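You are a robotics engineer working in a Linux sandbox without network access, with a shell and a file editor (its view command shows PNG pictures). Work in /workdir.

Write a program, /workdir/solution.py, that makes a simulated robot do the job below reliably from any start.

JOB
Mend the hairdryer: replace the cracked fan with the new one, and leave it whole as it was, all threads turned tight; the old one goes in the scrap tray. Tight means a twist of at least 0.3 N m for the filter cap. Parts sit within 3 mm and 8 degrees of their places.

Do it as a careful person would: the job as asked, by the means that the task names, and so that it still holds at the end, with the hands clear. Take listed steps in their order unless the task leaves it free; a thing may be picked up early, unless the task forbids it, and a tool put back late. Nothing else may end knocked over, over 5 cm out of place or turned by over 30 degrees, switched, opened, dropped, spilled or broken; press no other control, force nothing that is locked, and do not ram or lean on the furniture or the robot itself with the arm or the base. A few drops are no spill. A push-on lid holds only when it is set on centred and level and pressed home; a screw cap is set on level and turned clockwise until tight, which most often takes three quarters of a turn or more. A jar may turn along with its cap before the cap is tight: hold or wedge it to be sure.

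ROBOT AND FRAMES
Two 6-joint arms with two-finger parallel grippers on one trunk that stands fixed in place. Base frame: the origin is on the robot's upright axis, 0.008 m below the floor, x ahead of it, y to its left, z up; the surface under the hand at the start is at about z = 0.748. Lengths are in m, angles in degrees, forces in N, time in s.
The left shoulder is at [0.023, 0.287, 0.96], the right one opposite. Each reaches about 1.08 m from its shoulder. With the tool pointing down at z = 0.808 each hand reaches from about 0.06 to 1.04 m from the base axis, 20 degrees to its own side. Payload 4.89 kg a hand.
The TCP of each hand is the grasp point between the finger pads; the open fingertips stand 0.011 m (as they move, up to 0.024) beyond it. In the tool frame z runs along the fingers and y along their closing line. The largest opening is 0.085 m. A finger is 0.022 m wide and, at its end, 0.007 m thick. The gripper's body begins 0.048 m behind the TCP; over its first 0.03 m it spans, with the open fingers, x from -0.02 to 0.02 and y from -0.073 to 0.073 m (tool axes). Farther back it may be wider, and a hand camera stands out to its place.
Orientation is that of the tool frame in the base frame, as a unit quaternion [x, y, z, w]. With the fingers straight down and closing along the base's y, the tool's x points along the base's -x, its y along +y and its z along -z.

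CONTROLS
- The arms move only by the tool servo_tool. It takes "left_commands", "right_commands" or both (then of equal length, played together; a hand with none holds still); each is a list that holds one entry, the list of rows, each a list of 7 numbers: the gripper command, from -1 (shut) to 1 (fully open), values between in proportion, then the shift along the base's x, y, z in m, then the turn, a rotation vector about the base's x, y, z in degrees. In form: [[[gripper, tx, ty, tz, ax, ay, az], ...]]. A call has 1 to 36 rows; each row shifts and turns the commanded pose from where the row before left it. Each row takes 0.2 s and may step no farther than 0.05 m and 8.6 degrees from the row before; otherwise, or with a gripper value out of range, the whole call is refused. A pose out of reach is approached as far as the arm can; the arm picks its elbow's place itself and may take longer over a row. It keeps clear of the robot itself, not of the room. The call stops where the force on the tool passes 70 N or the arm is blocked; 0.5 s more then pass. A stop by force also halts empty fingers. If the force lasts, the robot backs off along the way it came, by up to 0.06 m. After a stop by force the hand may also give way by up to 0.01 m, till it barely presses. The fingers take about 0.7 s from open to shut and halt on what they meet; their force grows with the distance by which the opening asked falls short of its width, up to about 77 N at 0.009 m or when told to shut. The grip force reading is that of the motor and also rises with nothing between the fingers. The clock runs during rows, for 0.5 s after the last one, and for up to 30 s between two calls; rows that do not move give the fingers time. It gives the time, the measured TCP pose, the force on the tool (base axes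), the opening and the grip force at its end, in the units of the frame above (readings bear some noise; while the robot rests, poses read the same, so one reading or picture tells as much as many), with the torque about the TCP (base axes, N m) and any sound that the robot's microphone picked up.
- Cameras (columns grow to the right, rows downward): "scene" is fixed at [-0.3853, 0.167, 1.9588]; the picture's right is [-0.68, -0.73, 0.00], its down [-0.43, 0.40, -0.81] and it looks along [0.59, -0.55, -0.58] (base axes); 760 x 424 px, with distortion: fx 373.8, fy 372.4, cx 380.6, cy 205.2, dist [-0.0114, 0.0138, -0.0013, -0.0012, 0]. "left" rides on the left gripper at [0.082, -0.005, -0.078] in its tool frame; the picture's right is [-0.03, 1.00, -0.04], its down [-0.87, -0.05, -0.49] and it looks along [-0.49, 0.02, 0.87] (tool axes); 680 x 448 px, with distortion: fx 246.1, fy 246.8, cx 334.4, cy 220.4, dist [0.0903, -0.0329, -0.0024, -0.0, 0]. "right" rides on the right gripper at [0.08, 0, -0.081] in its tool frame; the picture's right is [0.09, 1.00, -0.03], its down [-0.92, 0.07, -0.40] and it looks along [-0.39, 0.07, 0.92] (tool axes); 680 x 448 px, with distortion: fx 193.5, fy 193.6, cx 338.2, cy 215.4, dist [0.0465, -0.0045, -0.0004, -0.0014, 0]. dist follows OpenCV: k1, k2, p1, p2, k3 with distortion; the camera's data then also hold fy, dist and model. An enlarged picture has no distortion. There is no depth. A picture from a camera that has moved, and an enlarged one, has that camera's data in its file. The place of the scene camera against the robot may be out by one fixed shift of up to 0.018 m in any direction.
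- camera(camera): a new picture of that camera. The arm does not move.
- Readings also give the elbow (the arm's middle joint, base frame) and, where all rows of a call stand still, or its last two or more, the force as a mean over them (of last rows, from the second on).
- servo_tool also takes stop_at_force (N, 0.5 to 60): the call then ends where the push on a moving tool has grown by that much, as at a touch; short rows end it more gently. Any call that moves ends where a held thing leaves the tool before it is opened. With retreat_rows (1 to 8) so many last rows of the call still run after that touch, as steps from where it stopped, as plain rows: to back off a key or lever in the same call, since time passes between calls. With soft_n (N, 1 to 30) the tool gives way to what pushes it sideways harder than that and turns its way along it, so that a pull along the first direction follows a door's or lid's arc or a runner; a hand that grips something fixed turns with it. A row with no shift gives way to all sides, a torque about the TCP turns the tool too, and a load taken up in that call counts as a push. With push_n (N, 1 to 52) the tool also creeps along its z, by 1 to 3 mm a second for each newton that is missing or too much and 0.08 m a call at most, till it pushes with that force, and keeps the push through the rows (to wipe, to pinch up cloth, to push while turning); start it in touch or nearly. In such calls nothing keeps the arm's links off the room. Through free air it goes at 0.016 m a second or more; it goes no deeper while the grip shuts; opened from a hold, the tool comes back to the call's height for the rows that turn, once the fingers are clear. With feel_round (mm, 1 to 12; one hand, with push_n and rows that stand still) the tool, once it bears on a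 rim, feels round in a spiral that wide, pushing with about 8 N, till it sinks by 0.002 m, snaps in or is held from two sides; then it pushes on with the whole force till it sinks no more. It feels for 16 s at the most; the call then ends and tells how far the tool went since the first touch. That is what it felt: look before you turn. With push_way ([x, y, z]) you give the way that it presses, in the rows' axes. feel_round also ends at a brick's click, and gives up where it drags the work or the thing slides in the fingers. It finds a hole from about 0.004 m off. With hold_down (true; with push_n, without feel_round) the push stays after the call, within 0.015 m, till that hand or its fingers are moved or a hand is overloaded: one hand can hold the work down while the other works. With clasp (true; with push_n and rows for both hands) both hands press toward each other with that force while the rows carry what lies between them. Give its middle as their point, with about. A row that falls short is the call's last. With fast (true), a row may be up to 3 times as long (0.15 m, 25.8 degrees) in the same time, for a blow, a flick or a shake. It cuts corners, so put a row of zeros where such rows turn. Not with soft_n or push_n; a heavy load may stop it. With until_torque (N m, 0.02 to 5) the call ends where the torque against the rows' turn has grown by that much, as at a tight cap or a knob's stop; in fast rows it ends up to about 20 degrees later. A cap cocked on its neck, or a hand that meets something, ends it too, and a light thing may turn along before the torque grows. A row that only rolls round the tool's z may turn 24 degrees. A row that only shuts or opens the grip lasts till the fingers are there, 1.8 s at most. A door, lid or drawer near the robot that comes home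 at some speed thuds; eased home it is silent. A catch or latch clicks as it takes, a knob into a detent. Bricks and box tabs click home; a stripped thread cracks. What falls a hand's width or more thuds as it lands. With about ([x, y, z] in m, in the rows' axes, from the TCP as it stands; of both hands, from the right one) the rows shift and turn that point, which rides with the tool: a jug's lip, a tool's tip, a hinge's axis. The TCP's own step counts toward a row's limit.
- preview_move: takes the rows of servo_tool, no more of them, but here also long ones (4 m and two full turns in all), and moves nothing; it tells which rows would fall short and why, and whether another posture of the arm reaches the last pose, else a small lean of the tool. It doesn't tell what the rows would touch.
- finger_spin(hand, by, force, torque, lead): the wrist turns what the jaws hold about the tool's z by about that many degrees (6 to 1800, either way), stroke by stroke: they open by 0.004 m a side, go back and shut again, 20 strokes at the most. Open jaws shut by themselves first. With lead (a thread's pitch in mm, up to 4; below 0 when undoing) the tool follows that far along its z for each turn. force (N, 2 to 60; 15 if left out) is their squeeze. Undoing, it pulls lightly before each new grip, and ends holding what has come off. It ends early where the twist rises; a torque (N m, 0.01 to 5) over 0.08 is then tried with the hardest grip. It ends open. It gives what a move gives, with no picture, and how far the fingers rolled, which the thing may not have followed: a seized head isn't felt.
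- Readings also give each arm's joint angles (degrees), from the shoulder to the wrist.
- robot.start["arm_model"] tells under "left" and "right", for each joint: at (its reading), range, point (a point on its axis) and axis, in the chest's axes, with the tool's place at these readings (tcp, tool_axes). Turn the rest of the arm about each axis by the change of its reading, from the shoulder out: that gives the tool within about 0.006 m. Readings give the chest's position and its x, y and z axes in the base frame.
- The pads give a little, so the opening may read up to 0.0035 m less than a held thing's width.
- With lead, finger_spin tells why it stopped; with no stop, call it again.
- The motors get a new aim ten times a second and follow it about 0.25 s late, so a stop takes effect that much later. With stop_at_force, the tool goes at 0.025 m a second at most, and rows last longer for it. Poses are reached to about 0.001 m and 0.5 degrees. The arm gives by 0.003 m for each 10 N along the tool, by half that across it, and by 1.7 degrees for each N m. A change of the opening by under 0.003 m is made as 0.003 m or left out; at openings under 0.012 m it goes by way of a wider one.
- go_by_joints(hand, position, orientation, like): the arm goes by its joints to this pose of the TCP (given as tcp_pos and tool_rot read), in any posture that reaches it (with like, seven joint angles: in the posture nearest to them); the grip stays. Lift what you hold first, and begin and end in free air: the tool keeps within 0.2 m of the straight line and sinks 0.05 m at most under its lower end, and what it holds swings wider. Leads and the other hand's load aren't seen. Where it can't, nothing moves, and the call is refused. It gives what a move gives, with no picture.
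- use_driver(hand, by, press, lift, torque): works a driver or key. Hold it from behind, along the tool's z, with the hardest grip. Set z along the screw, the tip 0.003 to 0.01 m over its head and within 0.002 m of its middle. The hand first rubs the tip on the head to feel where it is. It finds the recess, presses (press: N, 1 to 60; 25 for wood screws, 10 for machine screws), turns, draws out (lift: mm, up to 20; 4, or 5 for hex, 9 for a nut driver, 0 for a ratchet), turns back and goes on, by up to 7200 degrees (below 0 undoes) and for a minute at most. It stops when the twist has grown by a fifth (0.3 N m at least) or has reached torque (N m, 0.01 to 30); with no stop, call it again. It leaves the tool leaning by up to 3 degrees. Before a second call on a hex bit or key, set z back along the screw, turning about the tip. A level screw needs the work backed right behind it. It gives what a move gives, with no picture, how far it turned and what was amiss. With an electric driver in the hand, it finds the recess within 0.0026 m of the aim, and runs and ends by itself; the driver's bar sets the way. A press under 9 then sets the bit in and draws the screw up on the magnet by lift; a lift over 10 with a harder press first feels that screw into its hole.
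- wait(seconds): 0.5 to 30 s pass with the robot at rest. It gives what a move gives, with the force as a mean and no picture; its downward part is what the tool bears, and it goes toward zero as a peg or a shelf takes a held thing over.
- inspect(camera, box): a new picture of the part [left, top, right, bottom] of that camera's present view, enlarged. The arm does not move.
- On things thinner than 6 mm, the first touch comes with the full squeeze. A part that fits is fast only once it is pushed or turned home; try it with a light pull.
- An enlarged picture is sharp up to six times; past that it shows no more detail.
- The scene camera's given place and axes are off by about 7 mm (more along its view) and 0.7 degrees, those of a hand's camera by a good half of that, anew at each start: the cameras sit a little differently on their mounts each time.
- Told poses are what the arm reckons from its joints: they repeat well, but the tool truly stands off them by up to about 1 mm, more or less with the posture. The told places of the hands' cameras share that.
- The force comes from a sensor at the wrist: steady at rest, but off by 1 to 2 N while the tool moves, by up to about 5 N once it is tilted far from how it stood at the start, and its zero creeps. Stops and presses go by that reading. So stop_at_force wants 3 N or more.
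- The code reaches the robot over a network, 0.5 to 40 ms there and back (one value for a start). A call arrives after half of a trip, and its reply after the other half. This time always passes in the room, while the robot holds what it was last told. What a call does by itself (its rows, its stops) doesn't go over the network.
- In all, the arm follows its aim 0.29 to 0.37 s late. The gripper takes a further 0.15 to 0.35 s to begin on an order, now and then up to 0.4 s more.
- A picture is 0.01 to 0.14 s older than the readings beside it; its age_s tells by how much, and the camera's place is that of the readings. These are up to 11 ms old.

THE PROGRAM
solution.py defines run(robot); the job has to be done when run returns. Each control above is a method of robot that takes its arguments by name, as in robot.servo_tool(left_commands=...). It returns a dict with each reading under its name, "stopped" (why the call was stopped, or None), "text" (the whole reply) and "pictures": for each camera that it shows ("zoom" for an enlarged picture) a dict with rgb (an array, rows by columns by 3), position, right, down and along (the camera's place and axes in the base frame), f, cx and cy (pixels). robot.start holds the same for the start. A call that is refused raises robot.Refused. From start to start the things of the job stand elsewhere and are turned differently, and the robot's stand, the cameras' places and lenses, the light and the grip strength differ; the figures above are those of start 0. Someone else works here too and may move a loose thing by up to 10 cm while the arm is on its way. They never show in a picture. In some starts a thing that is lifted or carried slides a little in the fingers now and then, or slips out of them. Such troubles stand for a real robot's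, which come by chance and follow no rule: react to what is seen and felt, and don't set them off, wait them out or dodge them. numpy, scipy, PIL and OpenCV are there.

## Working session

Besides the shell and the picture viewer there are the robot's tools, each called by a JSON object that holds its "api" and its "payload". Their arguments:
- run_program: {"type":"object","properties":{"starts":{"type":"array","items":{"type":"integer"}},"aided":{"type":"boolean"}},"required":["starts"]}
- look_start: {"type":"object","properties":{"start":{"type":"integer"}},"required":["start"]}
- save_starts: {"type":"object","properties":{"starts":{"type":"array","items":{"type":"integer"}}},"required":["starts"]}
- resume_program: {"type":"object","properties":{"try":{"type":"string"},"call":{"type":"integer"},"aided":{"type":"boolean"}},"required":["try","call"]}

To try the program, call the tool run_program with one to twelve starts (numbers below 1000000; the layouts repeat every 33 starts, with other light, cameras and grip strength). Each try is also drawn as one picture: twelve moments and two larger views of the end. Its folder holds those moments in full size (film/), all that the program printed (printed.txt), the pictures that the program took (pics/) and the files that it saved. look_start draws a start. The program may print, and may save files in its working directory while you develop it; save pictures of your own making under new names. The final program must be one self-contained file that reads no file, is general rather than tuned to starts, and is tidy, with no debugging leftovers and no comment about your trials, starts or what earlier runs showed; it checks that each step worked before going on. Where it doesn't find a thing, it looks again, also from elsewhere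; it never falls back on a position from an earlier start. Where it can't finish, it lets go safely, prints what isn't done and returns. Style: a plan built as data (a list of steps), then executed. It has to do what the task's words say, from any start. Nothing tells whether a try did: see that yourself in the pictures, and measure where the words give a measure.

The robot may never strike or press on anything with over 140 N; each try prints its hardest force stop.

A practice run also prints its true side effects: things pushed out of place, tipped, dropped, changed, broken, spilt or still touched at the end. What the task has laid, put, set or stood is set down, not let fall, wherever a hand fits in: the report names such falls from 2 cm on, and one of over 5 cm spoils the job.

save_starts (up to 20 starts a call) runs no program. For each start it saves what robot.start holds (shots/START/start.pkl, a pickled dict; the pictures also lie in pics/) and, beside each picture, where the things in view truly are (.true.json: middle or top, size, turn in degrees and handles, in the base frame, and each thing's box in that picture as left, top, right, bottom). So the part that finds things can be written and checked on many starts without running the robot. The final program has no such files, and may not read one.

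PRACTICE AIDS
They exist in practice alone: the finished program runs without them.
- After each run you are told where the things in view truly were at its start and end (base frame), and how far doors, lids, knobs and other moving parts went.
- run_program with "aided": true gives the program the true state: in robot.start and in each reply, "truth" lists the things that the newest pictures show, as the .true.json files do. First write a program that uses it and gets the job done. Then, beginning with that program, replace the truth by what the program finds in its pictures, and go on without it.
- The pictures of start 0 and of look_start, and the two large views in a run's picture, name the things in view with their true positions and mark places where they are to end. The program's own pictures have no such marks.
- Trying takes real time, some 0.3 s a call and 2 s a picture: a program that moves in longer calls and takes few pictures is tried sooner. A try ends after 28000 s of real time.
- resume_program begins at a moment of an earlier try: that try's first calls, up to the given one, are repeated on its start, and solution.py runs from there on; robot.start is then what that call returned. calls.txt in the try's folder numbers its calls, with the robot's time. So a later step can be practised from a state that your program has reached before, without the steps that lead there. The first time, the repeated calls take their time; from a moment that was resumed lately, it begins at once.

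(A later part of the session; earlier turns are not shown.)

```bash
cd /workdir && grep -v "^      #" runs/044_start160/log.txt | tr -s ' ' | cut -c1-140 | sed -n 20,150p; grep -n "70 N\|passed\|force on the tool pas" runs/044_start150/log.txt | cut -c1-250
```

```text
 #121 locate right new fan 0.12 vs guess [-0.1 -0.3 0. ] vs truth [-1.1 0.5 -0.3]
unscrew the filter cap
 #129 travel right [ 0. 0. -54.5] yaw -27 pitch 0 score -48.8
 #134 close filter cap w 58.0 of 58.3 51.7 [-0.1 0.7 2.2]
 #138 comes away False [ 2.2 0.7 -6.4 -6.2 -6. ]
 #148 close filter cap w 58.0 of 58.3 51.2 [-0.3 -0.1 0.3]
 #152 comes away False [ 0.3 -0.4 -6. -6.4 -5.2]
 #163 close filter cap w 57.6 of 58.3 48.1 [-0.4 -0.3 0.7]
 #167 comes away False [ 0.7 -0.6 -5.7 -5.4 -5.4]
 #178 close filter cap w 58.0 of 58.3 51.4 [-0.2 0.3 -0.3]
 #182 comes away False [-0.3 -1.5 -6.1 -5.9 -6. ]
 #193 close filter cap w 58.0 of 58.3 51.6 [0.6 0.5 0.8]
 #197 comes away False [ 0.8 -2.4 -5.9 -5.8 -5.5]
 #208 close filter cap w 57.6 of 58.3 48.9 [0.1 0.1 1.2]
 #213 comes away True [-0.2 -0.8 -0.8 -1.1 -1.4]
put the filter cap aside
 #222 travel right [ -50. -125. -189.5] yaw 71 pitch 0 score 16.6
 #223 in hand filter cap vs truth [-0.1 0.1 0.3] 0
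 #227 lower 0.0 [ 0.3 -0.1 1.6]
 #230 locate right filter cap 0.025 vs guess [0.7 0.1 0. ] vs truth [ 0.8 0.8 -0.3]
put the fan guard aside, with the lint filter on it
 #239 travel right [ 0. 0. -45.8] yaw 29 pitch 30 score 13.8
 #240 locate right fan guard 0.025 vs guess [0.7 0. 0. ] vs truth [ 0.8 0.7 -0.6]
 #249 close fan guard w 48.8 of 49.0 30.5 [ 0.2 -0.2 0.2]
 #253 comes away True [ 0.2 -0.7 -0.7 -0.9 -0.7]
 #261 travel right [ 85. -215. -189.5] yaw -66 pitch 30 score 11.2
 #262 in hand fan guard vs truth [ 0.6 -0.9 0. ] 1
 #266 lower 0.1 [1.7 2.1 1. ]
 #269 locate right fan guard 0.025 vs guess [ 0.1 -0. 0. ] vs truth [ 0.2 -0.3 -0.3]
see where the scrap tray is
 #280 travel left [ 6.4 181.7 -161.5] yaw -18 pitch 0 score 44.2
pull the cracked fan off
 #289 travel right [ 0. 0. -41.5] yaw 13 pitch 0 score 43.9
 #291 locate right cracked fan 0.01 vs guess [-0.1 0.2 0. ] vs truth [-0. -0.1 -0.3]
 #305 travel left [ 98.9 5.2 -67.1] yaw -62 pitch 30 score 17.3
 #311 travel right [ 0. 0. -41.5] yaw 29 pitch 20 score 20.8
 #317 close cracked fan w 40.8 of 40.9 52.0 [ 0.4 -0.6 0.7]
lay the cracked fan in the scrap tray
 #332 travel right [ 6.6 181.5 -185.5] yaw 54 pitch 20 score 8.9
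 #333 in hand cracked fan vs truth [ 0.3 -0.4 0.1] 0
 #334 lower -0.0 [ 0. -0.8 0.9]
 #337 locate right cracked fan 0.025 vs guess [0.4 0.8 0. ] vs truth [-0. 1.2 -0.3]
see that the cracked fan lies in the tray
 #348 travel left [ 6.6 181.5 -161.5] yaw -18 pitch 0 score 44.2
 #358 travel left [ 7. 182.3 -185.5] yaw -18 pitch 0 score 44.2
 #360 locate left cracked fan 0.015 vs guess [0.7 0.2 0. ] vs truth [-0.5 0.4 -0.3]
 #360 locate left cracked fan 0.12 vs guess [-0.5 -0.7 0. ] vs truth [-0.5 0.4 -0.3]
put the new fan on the shaft
 #370 travel right [ 0. 0. -41.] yaw 29 pitch 0 score 44.2
 #372 locate right motor 0.01 vs guess [-0.1 -0.3 0. ] vs truth [nan nan nan]
 #382 travel right [ 136.1 -124.1 -189.5] yaw 18 pitch 26 score -6.6
 #383 locate right new fan 0.025 vs guess [1.4 0.2 0. ] vs truth [ 0.3 0.6 -0.3]
 #390 close new fan w 40.0 of 40.9 29.5 [0.5 0. 0. ]
 #399 travel right [ 55.2 -109.9 -189.5] yaw -27 pitch 26 score 3.1
 #400 in hand new fan vs truth [ 0.3 0.1 -0.1] 0
 #404 lower 0.1 [1.6 0.7 0.3]
 #407 locate right new fan 0.025 vs guess [ 0.6 -1.2 0. ] vs truth [ 0.6 -0.5 -0.3]
 #412 travel right [ 55.8 -111.1 -189.5] yaw -23 pitch 10 score 18.4
 #413 locate right new fan 0.025 vs guess [-0.7 0.6 0. ] vs truth [-0. 0. -0.3]
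 #422 close new fan w 39.6 of 40.9 30.0 [ 0. 0.2 -0.1]
 #431 travel right [ 0. 0. -40.5] yaw -15 pitch 10 score 22.2
 #432 in hand new fan vs truth [ 0.2 -0.4 0.3] 0
 #436 lower 0.2 [ 1. -0.2 0.8]
press the new fan home
 #446 travel right [ 0. 0. -41.5] yaw 17 pitch 0 score 44.0
 #448 locate right new fan 0.01 vs guess [0.8 0.3 0. ] vs truth [ 0.7 -0.1 -1.3]
 #456 travel right [ 0. 0. -21.3] yaw 29 pitch 0 score 24.2
 #470 travel right [ 0. 0. -41.5] yaw 29 pitch 0 score 24.2
 #479 close new fan w 40.8 of 40.9 30.8 [ 0. -0.1 -0.3]
 #482 comes away False [ 0. -0.3 -6.1 -6.3 -4.4]
put the fan guard and the lint filter back
 #492 travel right [ 0. 0. -41.5] yaw 5 pitch 0 score 43.7
 #494 locate right new fan 0.01 vs guess [-0.2 -0.5 0. ] vs truth [ 0.5 0.4 -0.3]
 #504 travel right [ 84.7 -214.7 -189.5] yaw -62 pitch 25 score 1.6
 #505 locate right fan guard 0.025 vs guess [0.1 0.5 0. ] vs truth [ 0.2 0.2 -0.3]
 #514 close fan guard w 48.8 of 49.0 29.9 [ 0.2 -0.2 -0.6]
 #518 travel right [ 84.6 -214.7 -189.5] yaw -66 pitch 25 score 14.8
 #519 in hand fan guard vs truth [ 0. 0. -0.3] 0
 #520 lower 0.0 [1.5 1.6 1.5]
 #523 locate right fan guard 0.025 vs guess [0.3 0.2 0. ] vs truth [ 0.4 -0.1 -0.3]
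 #530 travel right [ 84.9 -214.4 -189.5] yaw -62 pitch 25 score 1.6
 #531 locate right fan guard 0.025 vs guess [-0.3 -0.1 0. ] vs truth [ 0.1 -0.2 -0.3]
 #540 close fan guard w 48.8 of 49.0 30.4 [ 0. -0.2 2.8]
 #544 travel right [ 84.6 -214.7 -189.5] yaw -66 pitch 25 score 14.6
 #545 in hand fan guard vs truth [ 0.1 0.5 -0.2] 1
 #549 lower 0.4 [1.6 1.1 0.6]
 #552 locate right fan guard 0.025 vs guess [0.3 0.7 0. ] vs truth [-0.7 0.4 -0.3]
 #556 travel right [ 84.8 -214. -189.5] yaw -62 pitch 25 score 1.6
 #557 locate right fan guard 0.025 vs guess [0.1 0.1 0. ] vs truth [-0.6 0.5 -0.3]
 #566 close fan guard w 48.4 of 49.0 30.4 [0. 0.1 0.4]
 #569 travel right [ 84.6 -214.7 -189.5] yaw -66 pitch 25 score 14.4
 #570 in hand fan guard vs truth [-0.1 0.6 0.4] 1
 #571 lower 0.2 [1.8 1.1 0.5]
 #574 locate right fan guard 0.025 vs guess [-0.2 -0.3 0. ] vs truth [-0.1 -0.6 -0.3]
 #578 travel right [ 84.4 -215. -189.5] yaw -62 pitch 25 score 1.6
 #579 locate right fan guard 0.025 vs guess [ 0.2 -0.4 0. ] vs truth [ 0.1 -1. -0.3]
 #587 close fan guard w 47.6 of 49.0 24.3 [ 0.2 0. -0.2]
 #590 travel right [ 84.6 -214.7 -189.5] yaw -66 pitch 25 score 14.8
 #591 in hand fan guard vs truth [ 0.5 -0.4 -0.1] 0
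 #595 lower 0.0 [1.7 0.9 0.7]
 #598 locate right fan guard 0.025 vs guess [-0.3 -0.3 0. ] vs truth [-0.2 -0.6 -0.3]
 #602 travel right [ 84.3 -214.9 -189.5] yaw -62 pitch 25 score 1.6
 #603 locate right fan guard 0.025 vs guess [-0.2 0.6 0. ] vs truth [-0.4 0.1 -0.3]
 #612 close fan guard w 47.6 of 49.0 25.2 [-0.3 -0.4 0. ]
 #615 travel right [ 84.6 -214.7 -189.5] yaw -66 pitch 25 score 14.4
 #616 in hand fan guard vs truth [-0.5 0.6 -0.4] 0
 #620 lower -0.1 [2.4 1. 0.4]
 #623 locate right fan guard 0.025 vs guess [-0.4 -0.6 0. ] vs truth [-0.4 0.2 -0.3]
 #627 travel right [ 84.1 -215.2 -189.5] yaw -62 pitch 25 score 1.5
 #628 locate right fan guard 0.025 vs guess [0. 0.3 0. ] vs truth [-0.4 0.5 -0.3]
 #637 close fan guard w 48.4 of 49.0 29.9 [-0.1 -0.1 -0.1]
 #640 travel right [ 84.6 -214.7 -189.5] yaw -66 pitch 25 score 14.3
 #641 in hand fan guard SLID [0. 0. 0.] 0 vs truth [ 0.2 0.3 -0. ] 1
 #644 travel right [ 84.6 -214.7 -189.5] yaw -62 pitch 25 score 18.1
 #645 in hand fan guard vs truth [0.4 0.5 0.3] 0
 #649 lower 0.3 [2.5 1.1 0.7]
 #652 locate right fan guard 0.025 vs guess [0.4 0.5 0. ] vs truth [-0.5 0.2 -0.3]
trouble: no hand can bring the fan guard to its place #652
put the fan guard and the lint filter back
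 #662 travel right [ 0. 0. -41.5] yaw 9 pitch 0 score 43.8
 #664 locate right new fan 0.01 vs guess [-0.5 -0.1 0. ] vs truth [ 0. 0.3 -0.3]
 #671 travel right [ 85.5 -214.1 -189.5] yaw -62 pitch 25 score 1.6
 #672 locate right fan guard 0.025 vs guess [ 0.1 -0. 0. ] vs truth [-0.4 0.2 -0.3]
 #678 close fan guard w 48.4 of 49.0 29.8 [-0.4 0. -0.1]
 #681 travel right [ 85.1 -214.6 -189.5] yaw -66 pitch 25 score 14.4
 #682 in hand fan guard vs truth [0.2 0.7 0.1] 1
 #683 lower 0.3 [2.4 1.7 0.8]
 #686 locate right fan guard 0.025 vs guess [ 0.1 -1. 0. ] vs truth [ 0.2 -0.3 -0.3]
 #688 travel right [ 85.2 -215.6 -189.5] yaw -62 pitch 26 score 1.4
 #689 locate right fan guard 0.025 vs guess [-0.4 0.5 0. ] vs truth [-0.2 0.2 -0.3]
 #698 close fan guard w 48.8 of 49.0 30.4 [-0.2 -0.1 0. ]
99:      #518 {'stop_at_force': 4.0} stopped in row 26 (left hand): the force on the tool passed its limit  {'stops so far': '1, the hardest at 70 N'} [0.3, 1.4, 1.2] [-0.21, 0.03, 0.02]
100:      #519 {} None {'stops so far': '1, the hardest at 70 N'} [-0.6, 1.5, -0.4] [-0.21, -0.08, 0.03]
103:      #520 {} None {'stops so far': '1, the hardest at 70 N'} [0.1, -0.3, 0.1] [0.02, 0.0, 0.01]
104:      #521 {} None {'stops so far': '1, the hardest at 70 N'} [0.0, 0.0, -0.1] [-0.01, 0.01, 0.0]
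105:      #522 {} None {'stops so far': '1, the hardest at 70 N'} [0.2, 0.0, 0.0] [-0.03, 0.04, -0.01]
106:      #523 {} None {'stops so far': '1, the hardest at 70 N'} [0.0, 0.9, -0.4] [-0.16, 0.01, 0.03]
107:      #524 {} None {'stops so far': '1, the hardest at 70 N'} [-0.1, 1.4, -0.4] [-0.23, 0.01, 0.03]
108:      #525 {} None {'stops so far': '1, the hardest at 70 N'} [-0.5, 1.2, 0.4] [-0.18, -0.06, 0.05]
109:      #526 {} None {'stops so far': '1, the hardest at 70 N'} [-0.2, 1.6, 0.1] [-0.24, -0.04, 0.03]
110:      #527 {} None {'stops so far': '1, the hardest at 70 N'} [0.4, 1.5, -0.1] [-0.22, 0.05, 0.03]
112:      #528 {} None {'stops so far': '1, the hardest at 70 N'} [-0.1, 1.8, -0.1] [-0.27, -0.02, 0.04]
114:      #530 {} None {'stops so far': '1, the hardest at 70 N'} [0.1, 2.0, 0.1] [-0.3, 0.01, 0.04]
115:      #531 {} None {'stops so far': '1, the hardest at 70 N'} [0.0, 1.8, 0.2] [-0.27, -0.01, 0.05]
116:      #532 {} None {'stops so far': '1, the hardest at 70 N'} [0.2, 1.5, 0.4] [-0.24, 0.04, 0.05]
117:      #533 {} None {'stops so far': '1, the hardest at 70 N'} [-0.2, 1.5, 0.4] [-0.22, -0.02, 0.06]
120:      #535 {'stop_at_force': 6.0} None {'stops so far': '1, the hardest at 70 N'} [-0.4, 2.1, -0.1] [-0.3, -0.06, 0.06]
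121:      #536 {} None {'stops so far': '1, the hardest at 70 N'} [-0.3, 2.0, -0.1] [-0.3, -0.03, 0.05]
122:      #537 {} None {'stops so far': '1, the hardest at 70 N'} [-0.3, 2.2, -0.1] [-0.33, -0.03, 0.05]
123:      #538 {} None {'stops so far': '1, the hardest at 70 N'} [0.0, 2.2, 0.8] [-0.29, -0.01, 0.05]
125:      #539 {} None {'stops so far': '1, the hardest at 70 N'} [0.3, 2.0, -0.1] [-0.29, 0.04, 0.02]
126:      #540 {} None {'stops so far': '1, the hardest at 70 N'} [-0.3, 1.8, 0.3] [-0.25, -0.05, 0.03]
127:      #541 {} None {'stops so far': '1, the hardest at 70 N'} [0.2, 1.8, 0.3] [-0.27, 0.03, 0.07]
128:      #542 {} None {'stops so far': '1, the hardest at 70 N'} [0.0, 1.9, -0.2] [-0.28, 0.01, 0.06]
129:      #543 {} None {'stops so far': '1, the hardest at 70 N'} [0.5, 1.7, -0.6] [-0.25, 0.08, 0.05]
130:      #544 {} None {'stops so far': '1, the hardest at 70 N'} [0.1, 1.9, 0.2] [-0.28, 0.01, 0.06]
133:      #546 {'stop_at_force': 4.0} None {'stops so far': '1, the hardest at 70 N'} [0.3, 1.5, 0.2] [-0.24, 0.04, 0.06]
134:      #547 {'stop_at_force': 4.0} stopped in row 6 (left hand): the force on the tool changed by as much {'stops so far': '1, the hardest at 70 N'} [0.5, 1.1, 0.3] [-0.22, 0.08, 0.05]
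136:      #548 {} None {'stops so far': '1, the hardest at 70 N'} [0.2, 1.8, -0.4] [-0.27, 0.03, 0.07]
137:      #549 {} None {'stops so far': '1, the hardest at 70 N'} [0.3, 1.3, -0.4] [-0.2, 0.04, 0.03]
139:      #550 {} None {'stops so far': '1, the hardest at 70 N'} [0.6, 1.3, -0.6] [-0.2, 0.07, 0.04]
140:      #551 {} None {'stops so far': '1, the hardest at 70 N'} [0.3, 1.1, 0.3] [-0.17, 0.04, 0.03]
141:      #552 {} None {'stops so far': '1, the hardest at 70 N'} [0.2, 1.0, 0.4] [-0.16, 0.04, 0.06]
142:      #553 {} None {'stops so far': '1, the hardest at 70 N'} [-0.7, 1.4, 0.6] [-0.2, -0.09, 0.04]
143:      #554 {} None {'stops so far': '1, the hardest at 70 N'} [-0.1, 1.4, -0.4] [-0.2, -0.02, 0.04]
145:      #555 {'stop_at_force': 6.0} None {'stops so far': '1, the hardest at 70 N'} [0.2, 1.1, 0.8] [-0.18, 0.04, 0.07]
146:      #556 {} None {'stops so far': '1, the hardest at 70 N'} [0.7, 1.6, 0.1] [-0.22, 0.1, 0.04]
147:      #557 {} None {'stops so far': '1, the hardest at 70 N'} [0.4, 1.5, 0.1] [-0.21, 0.07, 0.04]
148:      #558 {} None {'stops so far': '1, the hardest at 70 N'} [1.2, 0.6, 0.5] [-0.18, 0.1, 0.05]
150:      #559 {'push_n': 4, 'until_torque': 0.15} None {'stops so far': '1, the hardest at 70 N'} [1.9, 2.7, 3.6] [-0.23, 0.01, 0.09]
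151:      #560 {'push_n': 4, 'until_torque': 0.15} None {'stops so far': '1, the hardest at 70 N'} [1.8, 3.7, 5.2] [-0.32, 0.03, 0.07]
152:      #561 {} None {'stops so far': '1, the hardest at 70 N'} [0.4, 2.5, 0.0] [-0.37, 0.08, 0.04]
153:      #562 {} None {'stops so far': '1, the hardest at 70 N'} [0.2, 2.6, -0.3] [-0.38, 0.04, 0.03]
154:      #563 {} None {'stops so far': '1, the hardest at 70 N'} [0.0, 2.2, 0.1] [-0.33, 0.01, 0.04]
155:      #564 {} None {'stops so far': '1, the hardest at 70 N'} [0.0, 2.1, -0.2] [-0.31, 0.0, 0.03]
156:      #565 {} None {'stops so far': '1, the hardest at 70 N'} [0.2, 1.9, -0.5] [-0.29, 0.02, 0.05]
157:      #566 {'stop_at_force': 6.0} None {'stops so far': '1, the hardest at 70 N'} [0.5, 1.9, -0.3] [-0.29, 0.08, 0.04]
158:      #567 {} None {'stops so far': '1, the hardest at 70 N'} [0.7, 2.0, -0.4] [-0.3, 0.11, 0.04]
159:      #568 {} None {'stops so far': '1, the hardest at 70 N'} [0.3, 1.4, -0.2] [-0.21, 0.04, 0.04]
160:      #569 {} None {'stops so far': '1, the hardest at 70 N'} [0.2, 2.2, -0.4] [-0.3, 0.03, 0.04]
161:      #570 {} None {'stops so far': '1, the hardest at 70 N'} [0.4, 2.1, -0.1] [-0.29, 0.06, 0.04]
162:      #571 {} None {'stops so far': '1, the hardest at 70 N'} [1.0, 1.4, 1.3] [-0.28, 0.08, 0.03]
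164:      #572 {'push_n': 4, 'until_torque': 0.15} None {'stops so far': '1, the hardest at 70 N'} [0.6, 1.6, 4.7] [-0.25, 0.09, 0.08]
165:      #573 {'push_n': 4, 'until_torque': 0.15} None {'stops so far': '1, the hardest at 70 N'} [0.7, 2.3, 4.0] [-0.35, 0.07, 0.08]
166:      #574 {} None {'stops so far': '1, the hardest at 70 N'} [-0.4, 2.6, 0.4] [-0.38, -0.04, 0.04]
167:      #575 {} None {'stops so far': '1, the hardest at 70 N'} [-0.1, 2.4, 0.2] [-0.35, 0.0, 0.04]
168:      #576 {} None {'stops so far': '1, the hardest at 70 N'} [0.2, 1.2, 0.0] [-0.18, 0.05, 0.05]
169:      #577 {} None {'stops so far': '1, the hardest at 70 N'} [-0.1, 0.9, 0.4] [-0.13, -0.01, 0.05]
170:      #578 {'stop_at_force': 6.0} None {'stops so far': '1, the hardest at 70 N'} [-0.3, 1.2, 0.0] [-0.16, -0.04, 0.04]
171:      #579 {} None {'stops so far': '1, the hardest at 70 N'} [0.3, 1.8, -0.1] [-0.26, 0.04, 0.04]
172:      #580 {} None {'stops so far': '1, the hardest at 70 N'} [0.1, 2.3, 0.0] [-0.35, 0.02, 0.02]
173:      #581 {} None {'stops so far': '1, the hardest at 70 N'} [0.3, 1.9, -0.6] [-0.28, 0.04, 0.05]
174:      #582 {} None {'stops so far': '1, the hardest at 70 N'} [0.2, 1.8, -0.6] [-0.27, 0.03, 0.04]
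175:      #583 {} None {'stops so far': '1, the hardest at 70 N'} [0.5, 1.3, 0.4] [-0.24, 0.05, 0.02]
177:      #584 {'push_n': 4, 'until_torque': 0.15} None {'stops so far': '1, the hardest at 70 N'} [-0.5, 0.1, 4.7] [-0.43, -0.02, 0.07]
178:      #585 {'push_n': 4, 'until_torque': 0.15} None {'stops so far': '1, the hardest at 70 N'} [-0.2, 0.9, 4.3] [-0.41, 0.19, 0.07]
179:      #586 {} None {'stops so far': '1, the hardest at 70 N'} [-0.2, 2.3, -0.1] [-0.34, -0.02, 0.04]
180:      #587 {} None {'stops so far': '1, the hardest at 70 N'} [-0.1, 2.3, -0.2] [-0.34, -0.02, 0.04]
181:      #588 {} None {'stops so far': '1, the hardest at 70 N'} [0.0, 1.9, 0.7] [-0.27, 0.02, 0.04]
182:      #589 {} None {'stops so far': '1, the hardest at 70 N'} [0.1, 1.7, 0.6] [-0.26, 0.01, 0.04]
183:      #590 {} None {'stops so far': '1, the hardest at 70 N'} [0.0, 1.8, 0.5] [-0.28, 0.01, 0.04]
184:      #591 {'stop_at_force': 6.0} None {'stops so far': '1, the hardest at 70 N'} [-0.1, 2.1, 0.4] [-0.33, -0.03, 0.05]
185:      #592 {} None {'stops so far': '1, the hardest at 70 N'} [-0.5, 2.2, 0.0] [-0.31, -0.07, 0.04]
186:      #593 {} None {'stops so far': '1, the hardest at 70 N'} [-0.6, 2.2, 0.0] [-0.32, -0.08, 0.04]
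187:      #594 {} None {'stops so far': '1, the hardest at 70 N'} [0.4, 1.6, 0.7] [-0.33, -0.02, 0.06]
189:      #595 {'push_n': 4, 'until_torque': 0.15} None {'stops so far': '1, the hardest at 70 N'} [0.5, 1.4, 3.0] [-0.38, -0.12, 0.08]
190:      #596 {'push_n': 4, 'until_torque': 0.15} None {'stops so far': '1, the hardest at 70 N'} [0.5, 1.8, 4.9] [-0.46, -0.05, 0.09]
191:      #597 {} None {'stops so far': '1, the hardest at 70 N'} [0.1, 2.2, 0.1] [-0.31, 0.03, 0.05]
192:      #598 {} None {'stops so far': '1, the hardest at 70 N'} [0.3, 2.0, 0.2] [-0.29, 0.04, 0.05]
193:      #599 {} None {'stops so far': '1, the hardest at 70 N'} [0.2, 2.0, 0.1] [-0.29, 0.05, 0.04]
194:      #600 {} None {'stops so far': '1, the hardest at 70 N'} [0.1, 2.2, 0.1] [-0.32, 0.03, 0.03]
195:      #601 {} None {'stops so far': '1, the hardest at 70 N'} [0.2, 1.7, 0.3] [-0.24, 0.02, 0.03]
196:      #602 {'stop_at_force': 6.0} None {'stops so far': '1, the hardest at 70 N'} [0.4, 1.7, 0.5] [-0.25, 0.07, 0.04]
197:      #603 {} None {'stops so far': '1, the hardest at 70 N'} [0.0, 1.9, 0.5] [-0.28, 0.02, 0.02]
198:      #604 {} None {'stops so far': '1, the hardest at 70 N'} [0.4, 1.8, 0.3] [-0.27, 0.06, 0.04]
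199:      #605 {} None {'stops so far': '1, the hardest at 70 N'} [-0.2, 1.8, 0.6] [-0.26, 0.0, 0.03]
200:      #606 {} None {'stops so far': '1, the hardest at 70 N'} [-0.1, 1.9, 0.5] [-0.27, 0.01, 0.04]
201:      #607 {} None {'stops so far': '1, the hardest at 70 N'} [0.2, 1.3, 1.2] [-0.28, -0.02, 0.02]
203:      #608 {'push_n': 4, 'until_torque': 0.15} None {'stops so far': '1, the hardest at 70 N'} [1.0, 1.9, 5.2] [-0.33, 0.13, 0.09]
204:      #609 {'push_n': 4, 'until_torque': 0.15} None {'stops so far': '1, the hardest at 70 N'} [0.9, 1.4, 3.7] [-0.28, 0.07, 0.08]
205:      #610 {} None {'stops so far': '1, the hardest at 70 N'} [0.5, 1.8, 1.0] [-0.28, 0.07, 0.05]
206:      #611 {} None {'stops so far': '1, the hardest at 70 N'} [0.5, 1.8, 0.9] [-0.26, 0.07, 0.06]
207:      #612 {} None {'stops so far': '1, the hardest at 70 N'} [-0.1, 1.8, -0.1] [-0.25, -0.01, 0.05]
208:      #613 {} None {'stops so far': '1, the hardest at 70 N'} [0.2, 2.1, 0.1] [-0.31, 0.03, 0.05]
209:      #614 {} None {'stops so far': '1, the hardest at 70 N'} [0.0, 1.9, -0.2] [-0.27, -0.02, 0.06]
210:      #615 {'stop_at_force': 6.0} None {'stops so far': '1, the hardest at 70 N'} [0.4, 2.0, 0.2] [-0.28, 0.06, 0.05]
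211:      #616 {} None {'stops so far': '1, the hardest at 70 N'} [0.2, 2.7, 0.0] [-0.4, 0.04, 0.05]
212:      #617 {} None {'stops so far': '1, the hardest at 70 N'} [0.1, 2.7, 0.2] [-0.39, 0.02, 0.05]
213:      #618 {} None {'stops so far': '1, the hardest at 70 N'} [-0.4, 1.5, 0.4] [-0.22, -0.04, 0.05]
214:      #619 {} None {'stops so far': '1, the hardest at 70 N'} [-0.2, 2.0, 0.3] [-0.28, -0.02, 0.05]
215:      #620 {} None {'stops so far': '1, the hardest at 70 N'} [0.2, 0.8, 1.5] [-0.23, -0.05, 0.02]
217:      #621 {'push_n': 4, 'until_torque': 0.15} None {'stops so far': '1, the hardest at 70 N'} [0.9, -1.5, 4.6] [-0.44, -0.04, 0.09]
218:      #622 {'push_n': 4, 'until_torque': 0.15} None {'stops so far': '1, the hardest at 70 N'} [1.3, -1.4, 2.8] [-0.5, -0.06, 0.1]
219:      #623 {} None {'stops so far': '1, the hardest at 70 N'} [0.5, 1.8, 0.2] [-0.28, 0.08, 0.06]
220:      #624 {} None {'stops so far': '1, the hardest at 70 N'} [0.5, 2.0, 0.5] [-0.3, 0.07, 0.05]
221:      #625 {} None {'stops so far': '1, the hardest at 70 N'} [0.3, 2.1, 0.3] [-0.33, 0.03, 0.06]
222:      #626 {} None {'stops so far': '1, the hardest at 70 N'} [-0.2, 2.5, 0.8] [-0.37, 0.0, 0.05]
223:      #627 {} None {'stops so far': '1, the hardest at 70 N'} [-0.1, 2.2, 0.4] [-0.33, -0.01, 0.03]
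224:      #628 {'stop_at_force': 6.0} None {'stops so far': '1, the hardest at 70 N'} [0.1, 2.3, 0.2] [-0.35, 0.02, 0.03]
225:      #629 {} None {'stops so far': '1, the hardest at 70 N'} [0.3, 2.0, -0.3] [-0.3, 0.05, 0.05]
226:      #630 {} None {'stops so far': '1, the hardest at 70 N'} [0.1, 2.2, 0.0] [-0.34, 0.01, 0.03]
227:      #631 {} None {'stops so far': '1, the hardest at 70 N'} [0.4, 2.2, 1.4] [-0.31, 0.05, 0.04]
228:      #632 {} None {'stops so far': '1, the hardest at 70 N'} [0.3, 2.1, 1.6] [-0.31, 0.04, 0.04]
229:      #633 {} None {'stops so far': '1, the hardest at 70 N'} [1.1, 1.4, 2.1] [-0.28, 0.07, 0.03]
231:      #634 {'push_n': 4, 'until_torque': 0.15} stopped in row 20 (left hand): the torque grew by the amount asked; th {'stops so far': '1, the hardest at 70 N'} [0.4, 2.0, 1.1] [-0.35, -0.02, 0.02]
232:      #635 {} None {'stops so far': '1, the hardest at 70 N'} [0.1, 2.4, 0.7] [-0.36, 0.02, 0.04]
233:      #636 {} None {'stops so far': '1, the hardest at 70 N'} [0.2, 2.3, 0.8] [-0.34, 0.03, 0.04]
234:      #637 {} None {'stops so far': '1, the hardest at 70 N'} [0.3, 2.4, -0.3] [-0.36, 0.04, 0.04]
235:      #638 {} None {'stops so far': '1, the hardest at 70 N'} [0.1, 1.5, 0.0] [-0.21, 0.01, 0.05]
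236:      #639 {} None {'stops so far': '1, the hardest at 70 N'} [-0.4, 1.1, -0.3] [-0.17, -0.06, 0.05]
237:      #640 {'stop_at_force': 6.0} None {'stops so far': '1, the hardest at 70 N'} [-0.4, 1.5, -0.1] [-0.22, -0.05, 0.04]
238:      #641 {} None {'stops so far': '1, the hardest at 70 N'} [-0.5, 1.8, 0.2] [-0.28, -0.07, 0.04]
239:      #642 {} None {'stops so far': '1, the hardest at 70 N'} [-0.6, 2.0, 0.1] [-0.3, -0.07, 0.04]
240:      #643 {} None {'stops so far': '1, the hardest at 70 N'} [-0.4, 1.5, 0.4] [-0.22, -0.03, 0.04]
241:      #644 {} None {'stops so far': '1, the hardest at 70 N'} [-0.5, 1.8, 0.5] [-0.25, -0.05, 0.04]
242:      #645 {} None {'stops so far': '1, the hardest at 70 N'} [0.2, 1.3, 1.9] [-0.28, -0.01, 0.02]
244:      #646 {} None {'stops so far': '1, the hardest at 70 N'} [-0.2, 1.4, 3.0] [-0.26, -0.01, 0.09]
245:      #647 {} None {'stops so far': '1, the hardest at 70 N'} [-0.2, 1.7, 3.1] [-0.28, -0.02, 0.19]
246:      #648 {} None {'stops so far': '1, the hardest at 70 N'} [-0.3, 1.3, 3.1] [-0.24, -0.02, 0.2]
247:      #649 {} None {'stops so far': '1, the hardest at 70 N'} [-0.7, 1.3, 2.7] [-0.24, -0.1, 0.2]
248:      #650 {} None {'stops so far': '1, the hardest at 70 N'} [-0.4, 1.3, 3.3] [-0.24, -0.04, 0.2]
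249:      #651 {} None {'stops so far': '1, the hardest at 70 N'} [-0.7, 1.4, 3.1] [-0.26, -0.09, 0.22]
250:      #652 {} None {'stops so far': '1, the hardest at 70 N'} [-0.4, 2.1, 3.0] [-0.33, -0.03, 0.21]
251:      #653 {} None {'stops so far': '1, the hardest at 70 N'} [0.1, 1.9, 3.4] [-0.33, 0.03, 0.23]
252:      #654 {} None {'stops so far': '1, the hardest at 70 N'} [-0.1, 1.9, 3.1] [-0.28, 0.03, 0.23]
253:      #655 {} None {'stops so far': '1, the hardest at 70 N'} [-0.2, 1.6, 3.0] [-0.28, -0.01, 0.24]
254:      #656 {} None {'stops so far': '1, the hardest at 70 N'} [-0.2, 1.6, 2.8] [-0.28, -0.01, 0.23]
255:      #657 {} None {'stops so far': '1, the hardest at 70 N'} [-0.4, 1.4, 3.1] [-0.25, -0.01, 0.25]
256:      #658 {} None {'stops so far': '1, the hardest at 70 N'} [-0.5, 1.4, 3.0] [-0.24, -0.04, 0.25]
257:      #659 {} None {'stops so far': '1, the hardest at 70 N'} [-0.2, 1.6, 2.9] [-0.3, 0.01, 0.26]
258:      #660 {} None {'stops so far': '1, the hardest at 70 N'} [-1.0, 1.6, 3.2] [-0.29, -0.13, 0.26]
259:      #661 {} None {'stops so far': '1, the hardest at 70 N'} [-0.9, 1.7, 3.0] [-0.32, -0.11, 0.27]
260:      #662 {} None {'stops so far': '1, the hardest at 70 N'} [1.2, 2.6, 3.5] [-0.28, -0.06, 0.29]
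261:      #663 {} None {'stops so far': '1, the hardest at 70 N'} [0.4, 2.4, 3.0] [-0.2, -0.17, 0.29]
262:      #664 {} None {'stops so far': '1, the hardest at 70 N'} [0.3, 1.4, 3.0] [-0.21, 0.03, 0.29]
263:      #665 {} None {'stops so far': '1, the hardest at 70 N'} [0.3, 1.6, 3.0] [-0.22, 0.02, 0.29]
264:      #666 {} None {'stops so far': '1, the hardest at 70 N'} [0.0, 2.1, 2.9] [-0.39, -0.11, 0.29]
265:      #667 {} None {'stops so far': '1, the hardest at 70 N'} [0.2, 1.9, 3.5] [-0.31, -0.04, 0.3]
266:      #668 {} None {'stops so far': '1, the hardest at 70 N'} [0.2, 1.8, 3.2] [-0.31, -0.04, 0.29]
267:      #669 {} None {'stops so far': '1, the hardest at 70 N'} [0.0, 1.9, 3.0] [-0.31, -0.06, 0.3]
268:      #670 {} None {'stops so far': '1, the hardest at 70 N'} [0.1, 2.1, 2.8] [-0.34, -0.06, 0.29]
269:      #671 {} None {'stops so far': '1, the hardest at 70 N'} [0.0, 1.4, 2.9] [-0.26, -0.05, 0.31]
270:      #672 {} None {'stops so far': '1, the hardest at 70 N'} [0.3, 1.9, 2.9] [-0.31, 0.0, 0.31]
271:      #673 {} None {'stops so far': '1, the hardest at 70 N'} [0.4, 2.1, 2.4] [-0.31, 0.01, 0.32]
272:      #674 {} None {'stops so far': '1, the hardest at 70 N'} [0.2, 2.4, 2.7] [-0.39, -0.02, 0.32]
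273:      #675 {} None {'stops so far': '1, the hardest at 70 N'} [0.4, 2.5, 2.7] [-0.39, 0.01, 0.33]
274:      #676 {} None {'stops so far': '1, the hardest at 70 N'} [0.6, 2.3, 2.5] [-0.37, 0.03, 0.34]
275:      #677 {} None {'stops so far': '1, the hardest at 70 N'} [0.5, 2.2, 2.6] [-0.36, 0.03, 0.31]
276:      #678 {} None {'stops so far': '1, the hardest at 70 N'} [0.3, 2.1, 2.7] [-0.33, 0.0, 0.32]
277:      #679 {} None {'stops so far': '1, the hardest at 70 N'} [0.0, 2.1, 2.8] [-0.35, -0.04, 0.32]
278:      #680 {} None {'stops so far': '1, the hardest at 70 N'} [0.2, 2.1, 3.1] [-0.35, -0.02, 0.32]
279:      #681 {} None {'stops so far': '1, the hardest at 70 N'} [0.6, 1.8, 3.0] [-0.32, 0.04, 0.33]
280:      #682 {} None {'stops so far': '1, the hardest at 70 N'} [0.2, 1.6, 3.1] [-0.29, -0.02, 0.33]
281:      #683 {} None {'stops so far': '1, the hardest at 70 N'} [0.3, 0.9, 3.0] [-0.18, -0.16, 0.48]
282:      #684 {} None {'stops so far': '1, the hardest at 70 N'} [0.6, 1.0, 3.5] [-0.19, -0.05, 0.58]
283:      #685 {} None {'stops so far': '1, the hardest at 70 N'} [0.2, 1.0, 3.7] [-0.19, -0.04, 0.88]
285:      #686 {} None {'stops so far': '1, the hardest at 70 N'} [-0.3, 2.7, 0.4] [-0.38, -0.05, 0.04]
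286:      #687 {} None {'stops so far': '1, the hardest at 70 N'} [0.0, 1.5, -0.2] [-0.22, 0.01, 0.02]
288:      #688 {} None {'stops so far': '1, the hardest at 70 N'} [-0.9, 2.2, 0.2] [-0.33, -0.11, 0.02]
289:      #689 {} None {'stops so far': '1, the hardest at 70 N'} [-0.4, 2.0, 0.7] [-0.31, -0.07, 0.04]
290:      #690 {} None {'stops so far': '1, the hardest at 70 N'} [0.0, 1.5, -0.1] [-0.21, 0.0, 0.04]
291:      #691 {} None {'stops so far': '1, the hardest at 70 N'} [-0.2, 1.7, 0.1] [-0.25, -0.04, 0.04]
292:      #692 {} None {'stops so far': '1, the hardest at 70 N'} [-0.4, 2.4, 0.6] [-0.37, -0.05, 0.05]
294:      #693 {} None {'stops so far': '1, the hardest at 70 N'} [-0.4, 2.4, 0.8] [-0.36, -0.03, 0.05]
295:      #694 {} None {'stops so far': '1, the hardest at 70 N'} [-0.4, 2.4, 0.9] [-0.35, -0.04, 0.05]
296:      #695 {'stop_at_force': 4.0} stopped in row 26 (left hand): the force on the tool changed by as muc {'stops so far': '1, the hardest at 70 N'} [-0.3, 1.4, 1.3] [-0.21, -0.01, 0.07]
297:      #696 {} None {'stops so far': '1, the hardest at 70 N'} [-0.1, 2.1, -0.1] [-0.33, 0.0, 0.03]
300:      #697 {} None {'stops so far': '1, the hardest at 70 N'} [0.2, 2.1, 0.8] [-0.31, 0.01, 0.06]
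301:      #698 {} None {'stops so far': '1, the hardest at 70 N'} [-0.2, 2.1, 0.4] [-0.33, -0.01, 0.03]
302:      #699 {} None {'stops so far': '1, the hardest at 70 N'} [-0.5, 1.8, 0.5] [-0.28, -0.06, 0.03]
303:      #700 {} None {'stops so far': '1, the hardest at 70 N'} [0.3, 1.6, 0.4] [-0.25, 0.06, 0.05]
304:      #701 {} None {'stops so far': '1, the hardest at 70 N'} [0.2, 1.9, 0.2] [-0.29, 0.04, 0.04]
306:      #702 {} None {'stops so far': '1, the hardest at 70 N'} [0.1, 2.2, 0.5] [-0.32, 0.02, 0.05]
307:      #704 {} None {'stops so far': '1, the hardest at 70 N'} [0.1, 1.7, 0.1] [-0.25, 0.04, 0.04]
308:      #705 {} None {'stops so far': '1, the hardest at 70 N'} [0.0, 2.2, -0.8] [-0.32, 0.02, 0.05]
309:      #706 {} None {'stops so far': '1, the hardest at 70 N'} [0.0, 1.4, 0.3] [-0.2, 0.02, 0.05]
310:      #707 {} None {'stops so far': '1, the hardest at 70 N'} [0.1, 1.7, 0.0] [-0.25, 0.03, 0.05]
311:      #708 {} None {'stops so far': '1, the hardest at 70 N'} [0.2, 1.6, 0.3] [-0.26, 0.04, 0.04]
316:      #711 {} None {'stops so far': '1, the hardest at 70 N'} [0.2, 1.9, 0.1] [-0.28, 0.02, 0.03]
317:      #712 {} None {'stops so far': '1, the hardest at 70 N'} [0.5, 1.8, 0.0] [-0.26, 0.07, 0.02]
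318:      #713 {} None {'stops so far': '1, the hardest at 70 N'} [0.4, 1.9, -0.4] [-0.26, 0.07, 0.03]
319:      #714 {} None {'stops so far': '1, the hardest at 70 N'} [-0.1, 1.8, 0.1] [-0.28, 0.0, 0.04]
320:      #715 {} None {'stops so far': '1, the hardest at 70 N'} [-0.2, 2.2, 0.1] [-0.33, -0.02, 0.04]
```

```bash
cd /workdir && sed -n 90,102p runs/044_start150/log.txt | cut -c1-200; sed -n 515,520p runs/044_start150/calls.txt | cut -c1-400; cat src/c_bench.py
```

```text
    #475 locate left new fan 0.01 vs guess [-0.5  0.3  0. ] vs truth [-0.5  0.3 -0.4]
    #485 travel left [  85.   100.4 -179.9] yaw -45 pitch 0 score 27.0
    #486 locate left fan guard 0.025 vs guess [0.  0.1 0. ] vs truth [ 0.6  0.8 -0.9]
    #495 close fan guard w 44.8 of 46.5 39.4 [0.  0.9 0.2]
    #504 travel left [  0.    0.  -43.5] yaw -53 pitch 0 score 24.2
    #505 in hand fan guard  vs truth [-0.1  1.  -0.7] 0
    #509 lower -0.0 [0.5 2.2 0.6]
feel that guard and filter are seated
    #515 travel left [ 0.  0. -4.] yaw -25 pitch 0 score 24.2
      #518 {'stop_at_force': 4.0} stopped in row 26 (left hand): the force on the tool passed its limit  {'stops so far': '1, the hardest at 70 N'} [0.3, 1.4, 1.2] [-0.21, 0.03, 0.02]
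      #519 {} None {'stops so far': '1, the hardest at 70 N'} [-0.6, 1.5, -0.4] [-0.21, -0.08, 0.03]
    #519 felt -0.2
set the filter cap on its thread
515 737.6 s servo_tool
516 738.8 s servo_tool
517 740.9 s servo_tool
518 746.5 s servo_tool
519 747.4 s servo_tool
520 748.4 s servo_tool


# --------------------------------------------------------------------------- the table and what stands on it

def grown(mask, radius):
    return cv2.dilate(mask.astype(np.uint8), disc(radius)) > 0


def opened(mask, radius):
    return cv2.morphologyEx(mask.astype(np.uint8), cv2.MORPH_OPEN, disc(radius)) > 0


def table_extent(bare):
    """The convex hull of the cells that show bare table."""
    if not bare.any():
        raise Failed("the table is not to be seen")
    outline = cv2.convexHull(np.argwhere(bare)[:, ::-1].astype(np.int32))
    return cv2.fillConvexPoly(np.zeros(bare.shape, np.uint8), outline, 1) > 0


def and_behind(mask):
    """The cells of a mask and all that lie behind them."""
    return np.logical_or.accumulate(mask, axis=0)


def large_patches(mask, grid, within=True):
    """The connected patches of a mask that have a palm's area or more within another mask."""
    labels, count = ndimage.label(mask)
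    return (np.bincount(labels[mask & within], minlength=count + 1) * grid.cell ** 2 > 0.003)[labels]


def bare_table(views, grid, table_z, dryer):
    """Where each picture shows bare table top, where each is valid, and how far the table reaches."""
    tops, valid = zip(*(view.top_view(grid, table_z) for view in views))
    valid = np.array(valid)
    logs = np.array([cv2.GaussianBlur(np.log(top + 8.0), (0, 0), 1.1) for top in tops])
    slope = np.sqrt(np.mean(np.sum(np.square(np.gradient(logs, axis=(1, 2))), axis=0), axis=-1))
    around = valid & (apart(grid.points(0.0), dryer) < 0.2)
    plain = np.array([s < max(0.008, 3.2 * np.percentile(s[a], 20)) if a.sum() > 500 else s < 0.008
                      for s, a in zip(slope, around)]) & valid
    same_camera = np.array([[a.arm is b.arm for b in views] for a in views])
    change = np.array([log - np.median(logs[same][(plain & around)[same]], axis=0)
                       for log, same in zip(logs, same_camera)])
    light = change.mean(axis=-1)
    plain &= (np.abs(light + 0.05) < 0.4) & (np.abs(change - light[..., None]).max(axis=-1) < 0.06)
    plain = np.array([opened(mask, 2) for mask in plain])
    surely = large_patches(opened(plain.sum(axis=0) >= np.maximum(0.5 * valid.sum(axis=0), 3), 4), grid)
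    extent = table_extent(surely)
    bare = [grown(large_patches(mask & grown(extent, 6), grid, surely), 1) for mask in plain]
    return np.array(bare), valid, extent


def carve_heights(views, grid, table_z, dryer):
    """The height of whatever stands on each cell of the table, and where the table is bare.

    Space that a camera looks through onto bare table is empty; what is left stands on the table.
    """
    bare, valid, extent = bare_table(views, grid, table_z, dryer)
    table = bare.sum(axis=0) >= 2
    hidden = valid & ~bare & ~grown(~table, 2)
    standing = ~grown(~and_behind(extent), 4) & ~table
    heights = np.zeros(grid.shape)
    for height in np.arange(0.01, TALLEST_THING + 0.001, 0.01):
        heights[opened(standing, 1)] = height
        empty, solid = np.zeros(grid.shape), np.zeros(grid.shape)
        for view, sees, hides in zip(views, bare, hidden):
            spread = (view.origin[2] - table_z) / (view.origin[2] - table_z - height)
            row, column = grid.index(view.origin) * (1 - spread)
            onto_table = np.array([[spread, 0.0, column], [0.0, spread, row]])
            for votes, mask in ((empty, sees), (solid, hides)):
                votes += cv2.warpAffine(mask.astype(np.uint8), onto_table, grid.shape[::-1],
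                                        flags=cv2.INTER_NEAREST | cv2.WARP_INVERSE_MAP)
        standing &= empty <= solid / 4
    return heights, table


@dataclass
class Block:
    """An upright box with rounded corners (or a cylinder) that stands on the table; hollow: its wall alone."""
    top: np.ndarray
    radius: float = 0.0
    half_size: tuple = (0.0, 0.0)
    yaw: float = 0.0
    hollow: bool = False

    def outside(self, points):
        """How far points lie outside the outline as seen from above; negative inside."""
        local = np.abs((points - self.top) @ heading(np.array([self.yaw, self.yaw + 90.0])).T) - self.half_size
        return np.linalg.norm(np.maximum(local, 0.0), axis=-1) + np.minimum(local.max(axis=-1), 0.0) - self.radius

    def distance(self, points):
        beside, above = self.outside(points), np.maximum(points[..., 2] - self.top[2], 0.0)
        return np.hypot(beside if self.hollow else np.maximum(beside, 0.0), above)


def round_tops(views, grid, table_z):
    """Tall round things, found by their lids: these show where clear or table-grey walls do not."""
    heights, radii = np.arange(0.13, TALLEST_THING, 0.006), np.arange(0.02, 0.064, 0.0025)
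    best, best_radius, blocks = [], [], []
    for height in heights:
        field, seen = 0.0, 1.5
        for view in views:
            rgb, valid = view.top_view(grid, table_z + height)
            field, seen = field + slopes(brightness(rgb)) ** 2 * valid, seen + valid
        rings = np.array([ring_mean((field / seen).astype(np.complex64), r / grid.cell, 2).real for r in radii])
        best.append(rings.max(axis=0))
        best_radius.append(radii[rings.argmax(axis=0)])
    best, best_radius = np.dstack(best), np.dstack(best_radius)
    nearby = ndimage.maximum_filter(best, (5, 5, 1))
    for row, column, level in peaks(best * (best > 0.3), 12, 21):
        top = grid.place((row, column), table_z + heights[nearby[row, column] > 0.68 * best[row, column, level]].max())
        radius = best_radius[row, column, level]
        lid, knob = Block(top, radius + 0.004), Block(top + 0.7 * radius * UP, 0.4 * radius)
        blocks += [lid, knob] if radius > 0.04 else [lid]
    return blocks


def find_tray(views, grid, table_z):
    """The red patch of a tray's size, or None."""
    red, seen = 0.0, 0.0
    for view in views:
        rgb, valid = view.top_view(grid, table_z + 0.7 * TRAY_RIM)
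        red, seen = red + ((redness(rgb) > 0.28) & valid), seen + valid
    labels, count = ndimage.label(opened(ndimage.binary_fill_holes(red > 0.45 * seen), 0.004 / grid.cell))
    for label in range(1, count + 1):
        cells = np.argwhere(labels == label).astype(np.float32)
        middle, size, yaw = cv2.minAreaRect(cells)
        if 0.075 < min(size) * grid.cell and max(size) * grid.cell < 0.15 and len(cells) > 0.6 * size[0] * size[1]:
            return Block(grid.place(middle, table_z + TRAY_RIM), 0.0, np.array(size) * grid.cell / 2 - 0.003, yaw, True)
    return None


class Bench:
    """What is known of the table, the dryer in its stand, the tray, the parts and the other things around them."""

    def __init__(self, views, top, table_z):
        self.top, self.table_z = top, table_z
        self.scale = (top[2] - table_z) / DRYER_HEIGHT
        self.heading = handle_heading(views, top, self.scale)[0]
        self.feet = {part: self.seat(part) for part in (CAP, GUARD, OLD_FAN)}
        self.fallen = {}        # the axes of parts that do not stand upright
        self.grid = Grid(top, np.array([0.32, 0.5]), 0.0025)
        self.plate = self.dryer_block(0.0395, 0.167, half_size=(0.0845, 0.045))
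        body, neck, shaft = (self.dryer_block(0.0, *size) for size in ((0.056, 0.031), (0.041, 0.025), (0.029, 0.003)))
        handle = self.dryer_block(0.0725, HANDLE_DEPTH - 0.002, half_size=(0.0725, 0.016))
        fork = self.dryer_block(0.092, HANDLE_DEPTH - 0.004, half_size=(0.009, 0.025))
        self.dryer = [body, neck, shaft, handle, fork]
        self.heights, self.bare = carve_heights(views, self.grid, table_z, top)
        for block in round_tops(views, Grid(top, np.array([0.22, 0.32]), 0.0025), table_z):
            if apart(block.top, top) > 0.07:
                over_lid = self.cells_of(block, 0.03) & (self.heights > block.top[2] - table_z)
                self.heights[over_lid | self.cells_of(block)] = block.top[2] - table_z
        beyond = (self.grid.points(0.0) - top) @ heading(self.heading) - SEEN_FROM_ABOVE
        self.heights = np.maximum(self.heights, np.clip(3 * beyond, 0.0, TALLEST_THING))
        self.bare &= self.heights == 0
        self.extent = table_extent(self.bare)
        self.distances = self.tray = None
        self.account_for(self.cells_of(self.plate, 0.028))
        self.find_tray(views)

    def find_tray(self, views):
        tray = find_tray(views, self.grid, self.table_z)
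        if tray is None:
            raise Failed("the scrap tray is not to be seen")
        self.tray = tray
        self.account_for(self.cells_of(tray, 0.035))

    def dryer_block(self, along, depth, radius=0.0, half_size=(0.0, 0.0)):
        top = self.top + self.scale * (along * heading(self.heading) - depth * UP)
        return Block(top, self.scale * radius, self.scale * np.array(half_size), self.heading)

    def middle(self, part):
        return self.feet[part] + self.scale * part.height / 2 * self.fallen.get(part, UP)

    def part_block(self, part):
        tilt = tilt_of(self.fallen.get(part, UP))
        radius = np.hypot(part.radius, part.height / 2 * np.sin(np.radians(tilt)))
        return Block(self.middle(part) + self.scale * part.rest_height(tilt) * UP, self.scale * radius)

    def note(self, part, foot, axis=UP):
        self.forget(part)
        self.feet[part] = foot
        if tilt_of(axis) >= UPRIGHT:
            self.fallen[part] = axis

    def forget(self, part):
        self.feet.pop(part, None)
        self.fallen.pop(part, None)

    def cells_of(self, block, margin=0.0):
        return block.outside(self.grid.points(0.0)) < margin

    def seat(self, part):
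        return self.top - self.scale * part.seat * UP

    def tray_places(self):
        """Places on the tray's floor, and how well each is liked: the nearer its middle, the better."""
        places = Grid(self.tray.top, 0.016, 0.008).points(self.table_z + TRAY_FLOOR).reshape(-1, 3)
        return places, -0.2 * apart(places, self.tray.top)

    def likely_spots(self, part, before, after):
        """Where pictures show the like of the part, or something new, away from the known parts; best first."""
        grid = Grid(self.top, np.array([0.32, 0.5]), 0.0016)
        points = grid.points(self.table_z)
        open_ground = self.over_table(points) & ~self.taken(points, 0.012)
        change = changes(before, after, grid, self.table_z + part.height / 2) * open_ground
        likeness = part_match(after, grid, part, self.scale, self.table_z) * (self.tray.outside(points) > 0)
        score = 2.0 * ndimage.gaussian_filter(change, 0.5 * part.radius / grid.cell) + likeness
        score -= 0.6 * np.maximum(apart(points, self.top) - 0.2, 0.0)
        return [grid.place(index, self.table_z) for index in peaks(score * open_ground, 5, 31)]

    def taken(self, points, margin=0.0):
        """Which points the dryer's body or a part with a known place stands over."""
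        blocks = [self.dryer[0]] + [self.part_block(part) for part in self.feet]
        return np.min([block.outside(points) for block in blocks], axis=0) < margin

    def footing(self, foot):
        """A foot that was seen at about this height, put on the table, the tray's floor or the stand's plate."""
        levels = np.array([self.table_z, self.table_z + TRAY_FLOOR, self.plate.top[2]])
        return at_height(foot, levels[np.abs(levels - foot[2]).argmin()])

    def over_table(self, points):
        return ndimage.map_coordinates(self.extent, np.moveaxis(self.grid.index(points), -1, 0), order=0)

    def at_dryer(self, points):
        return bool(np.all(apart(points, self.top) < 0.025))

    def on_dryer(self, part):
        return part in self.feet and self.at_dryer(self.middle(part))

    def account_for(self, cells):
        """Strike cells from the map of unknown things, as what stands there (and shades the table) is known."""
        self.heights *= grown(opened((self.heights > 0) & ~cells, 2), 2) & ~cells
        coarse = ndimage.maximum_filter(self.heights, 2)[::2, ::2]
        levels = np.arange(0.0, TALLEST_THING + 0.1, 2 * self.grid.cell)
        free = (levels > coarse[..., None]) | (coarse[..., None] == 0)
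        self.distances = ndimage.distance_transform_edt(free, sampling=2 * self.grid.cell)

    def clearance(self, balls, touching=False, handled=None):
        """For each set of balls, the narrowest gap to all but the handled part.

        With touching, the fingers may come up to the dryer.
        """
        centres, radii = balls[..., :3], balls[..., 3]
        above = centres[..., 2] - self.table_z
        index = np.dstack([self.grid.index(centres), above / self.grid.cell]) / 2
        others = [ndimage.map_coordinates(self.distances, np.moveaxis(index, -1, 0), order=1, mode="nearest"),
                  self.tray.distance(centres), self.plate.distance(centres)]
        dryer = [block.distance(centres) for block in self.dryer]
        for part in self.feet.keys() - {handled}:
            (dryer if self.on_dryer(part) else others).append(self.part_block(part).distance(centres))
        near, far = ([above] + dryer, others) if touching else ([above], others + dryer)
        gaps = np.minimum(np.min(far, axis=0), np.where(radii < 0.02, np.inf, np.min(near, axis=0)))
        return np.min(gaps - radii, axis=-1)
```

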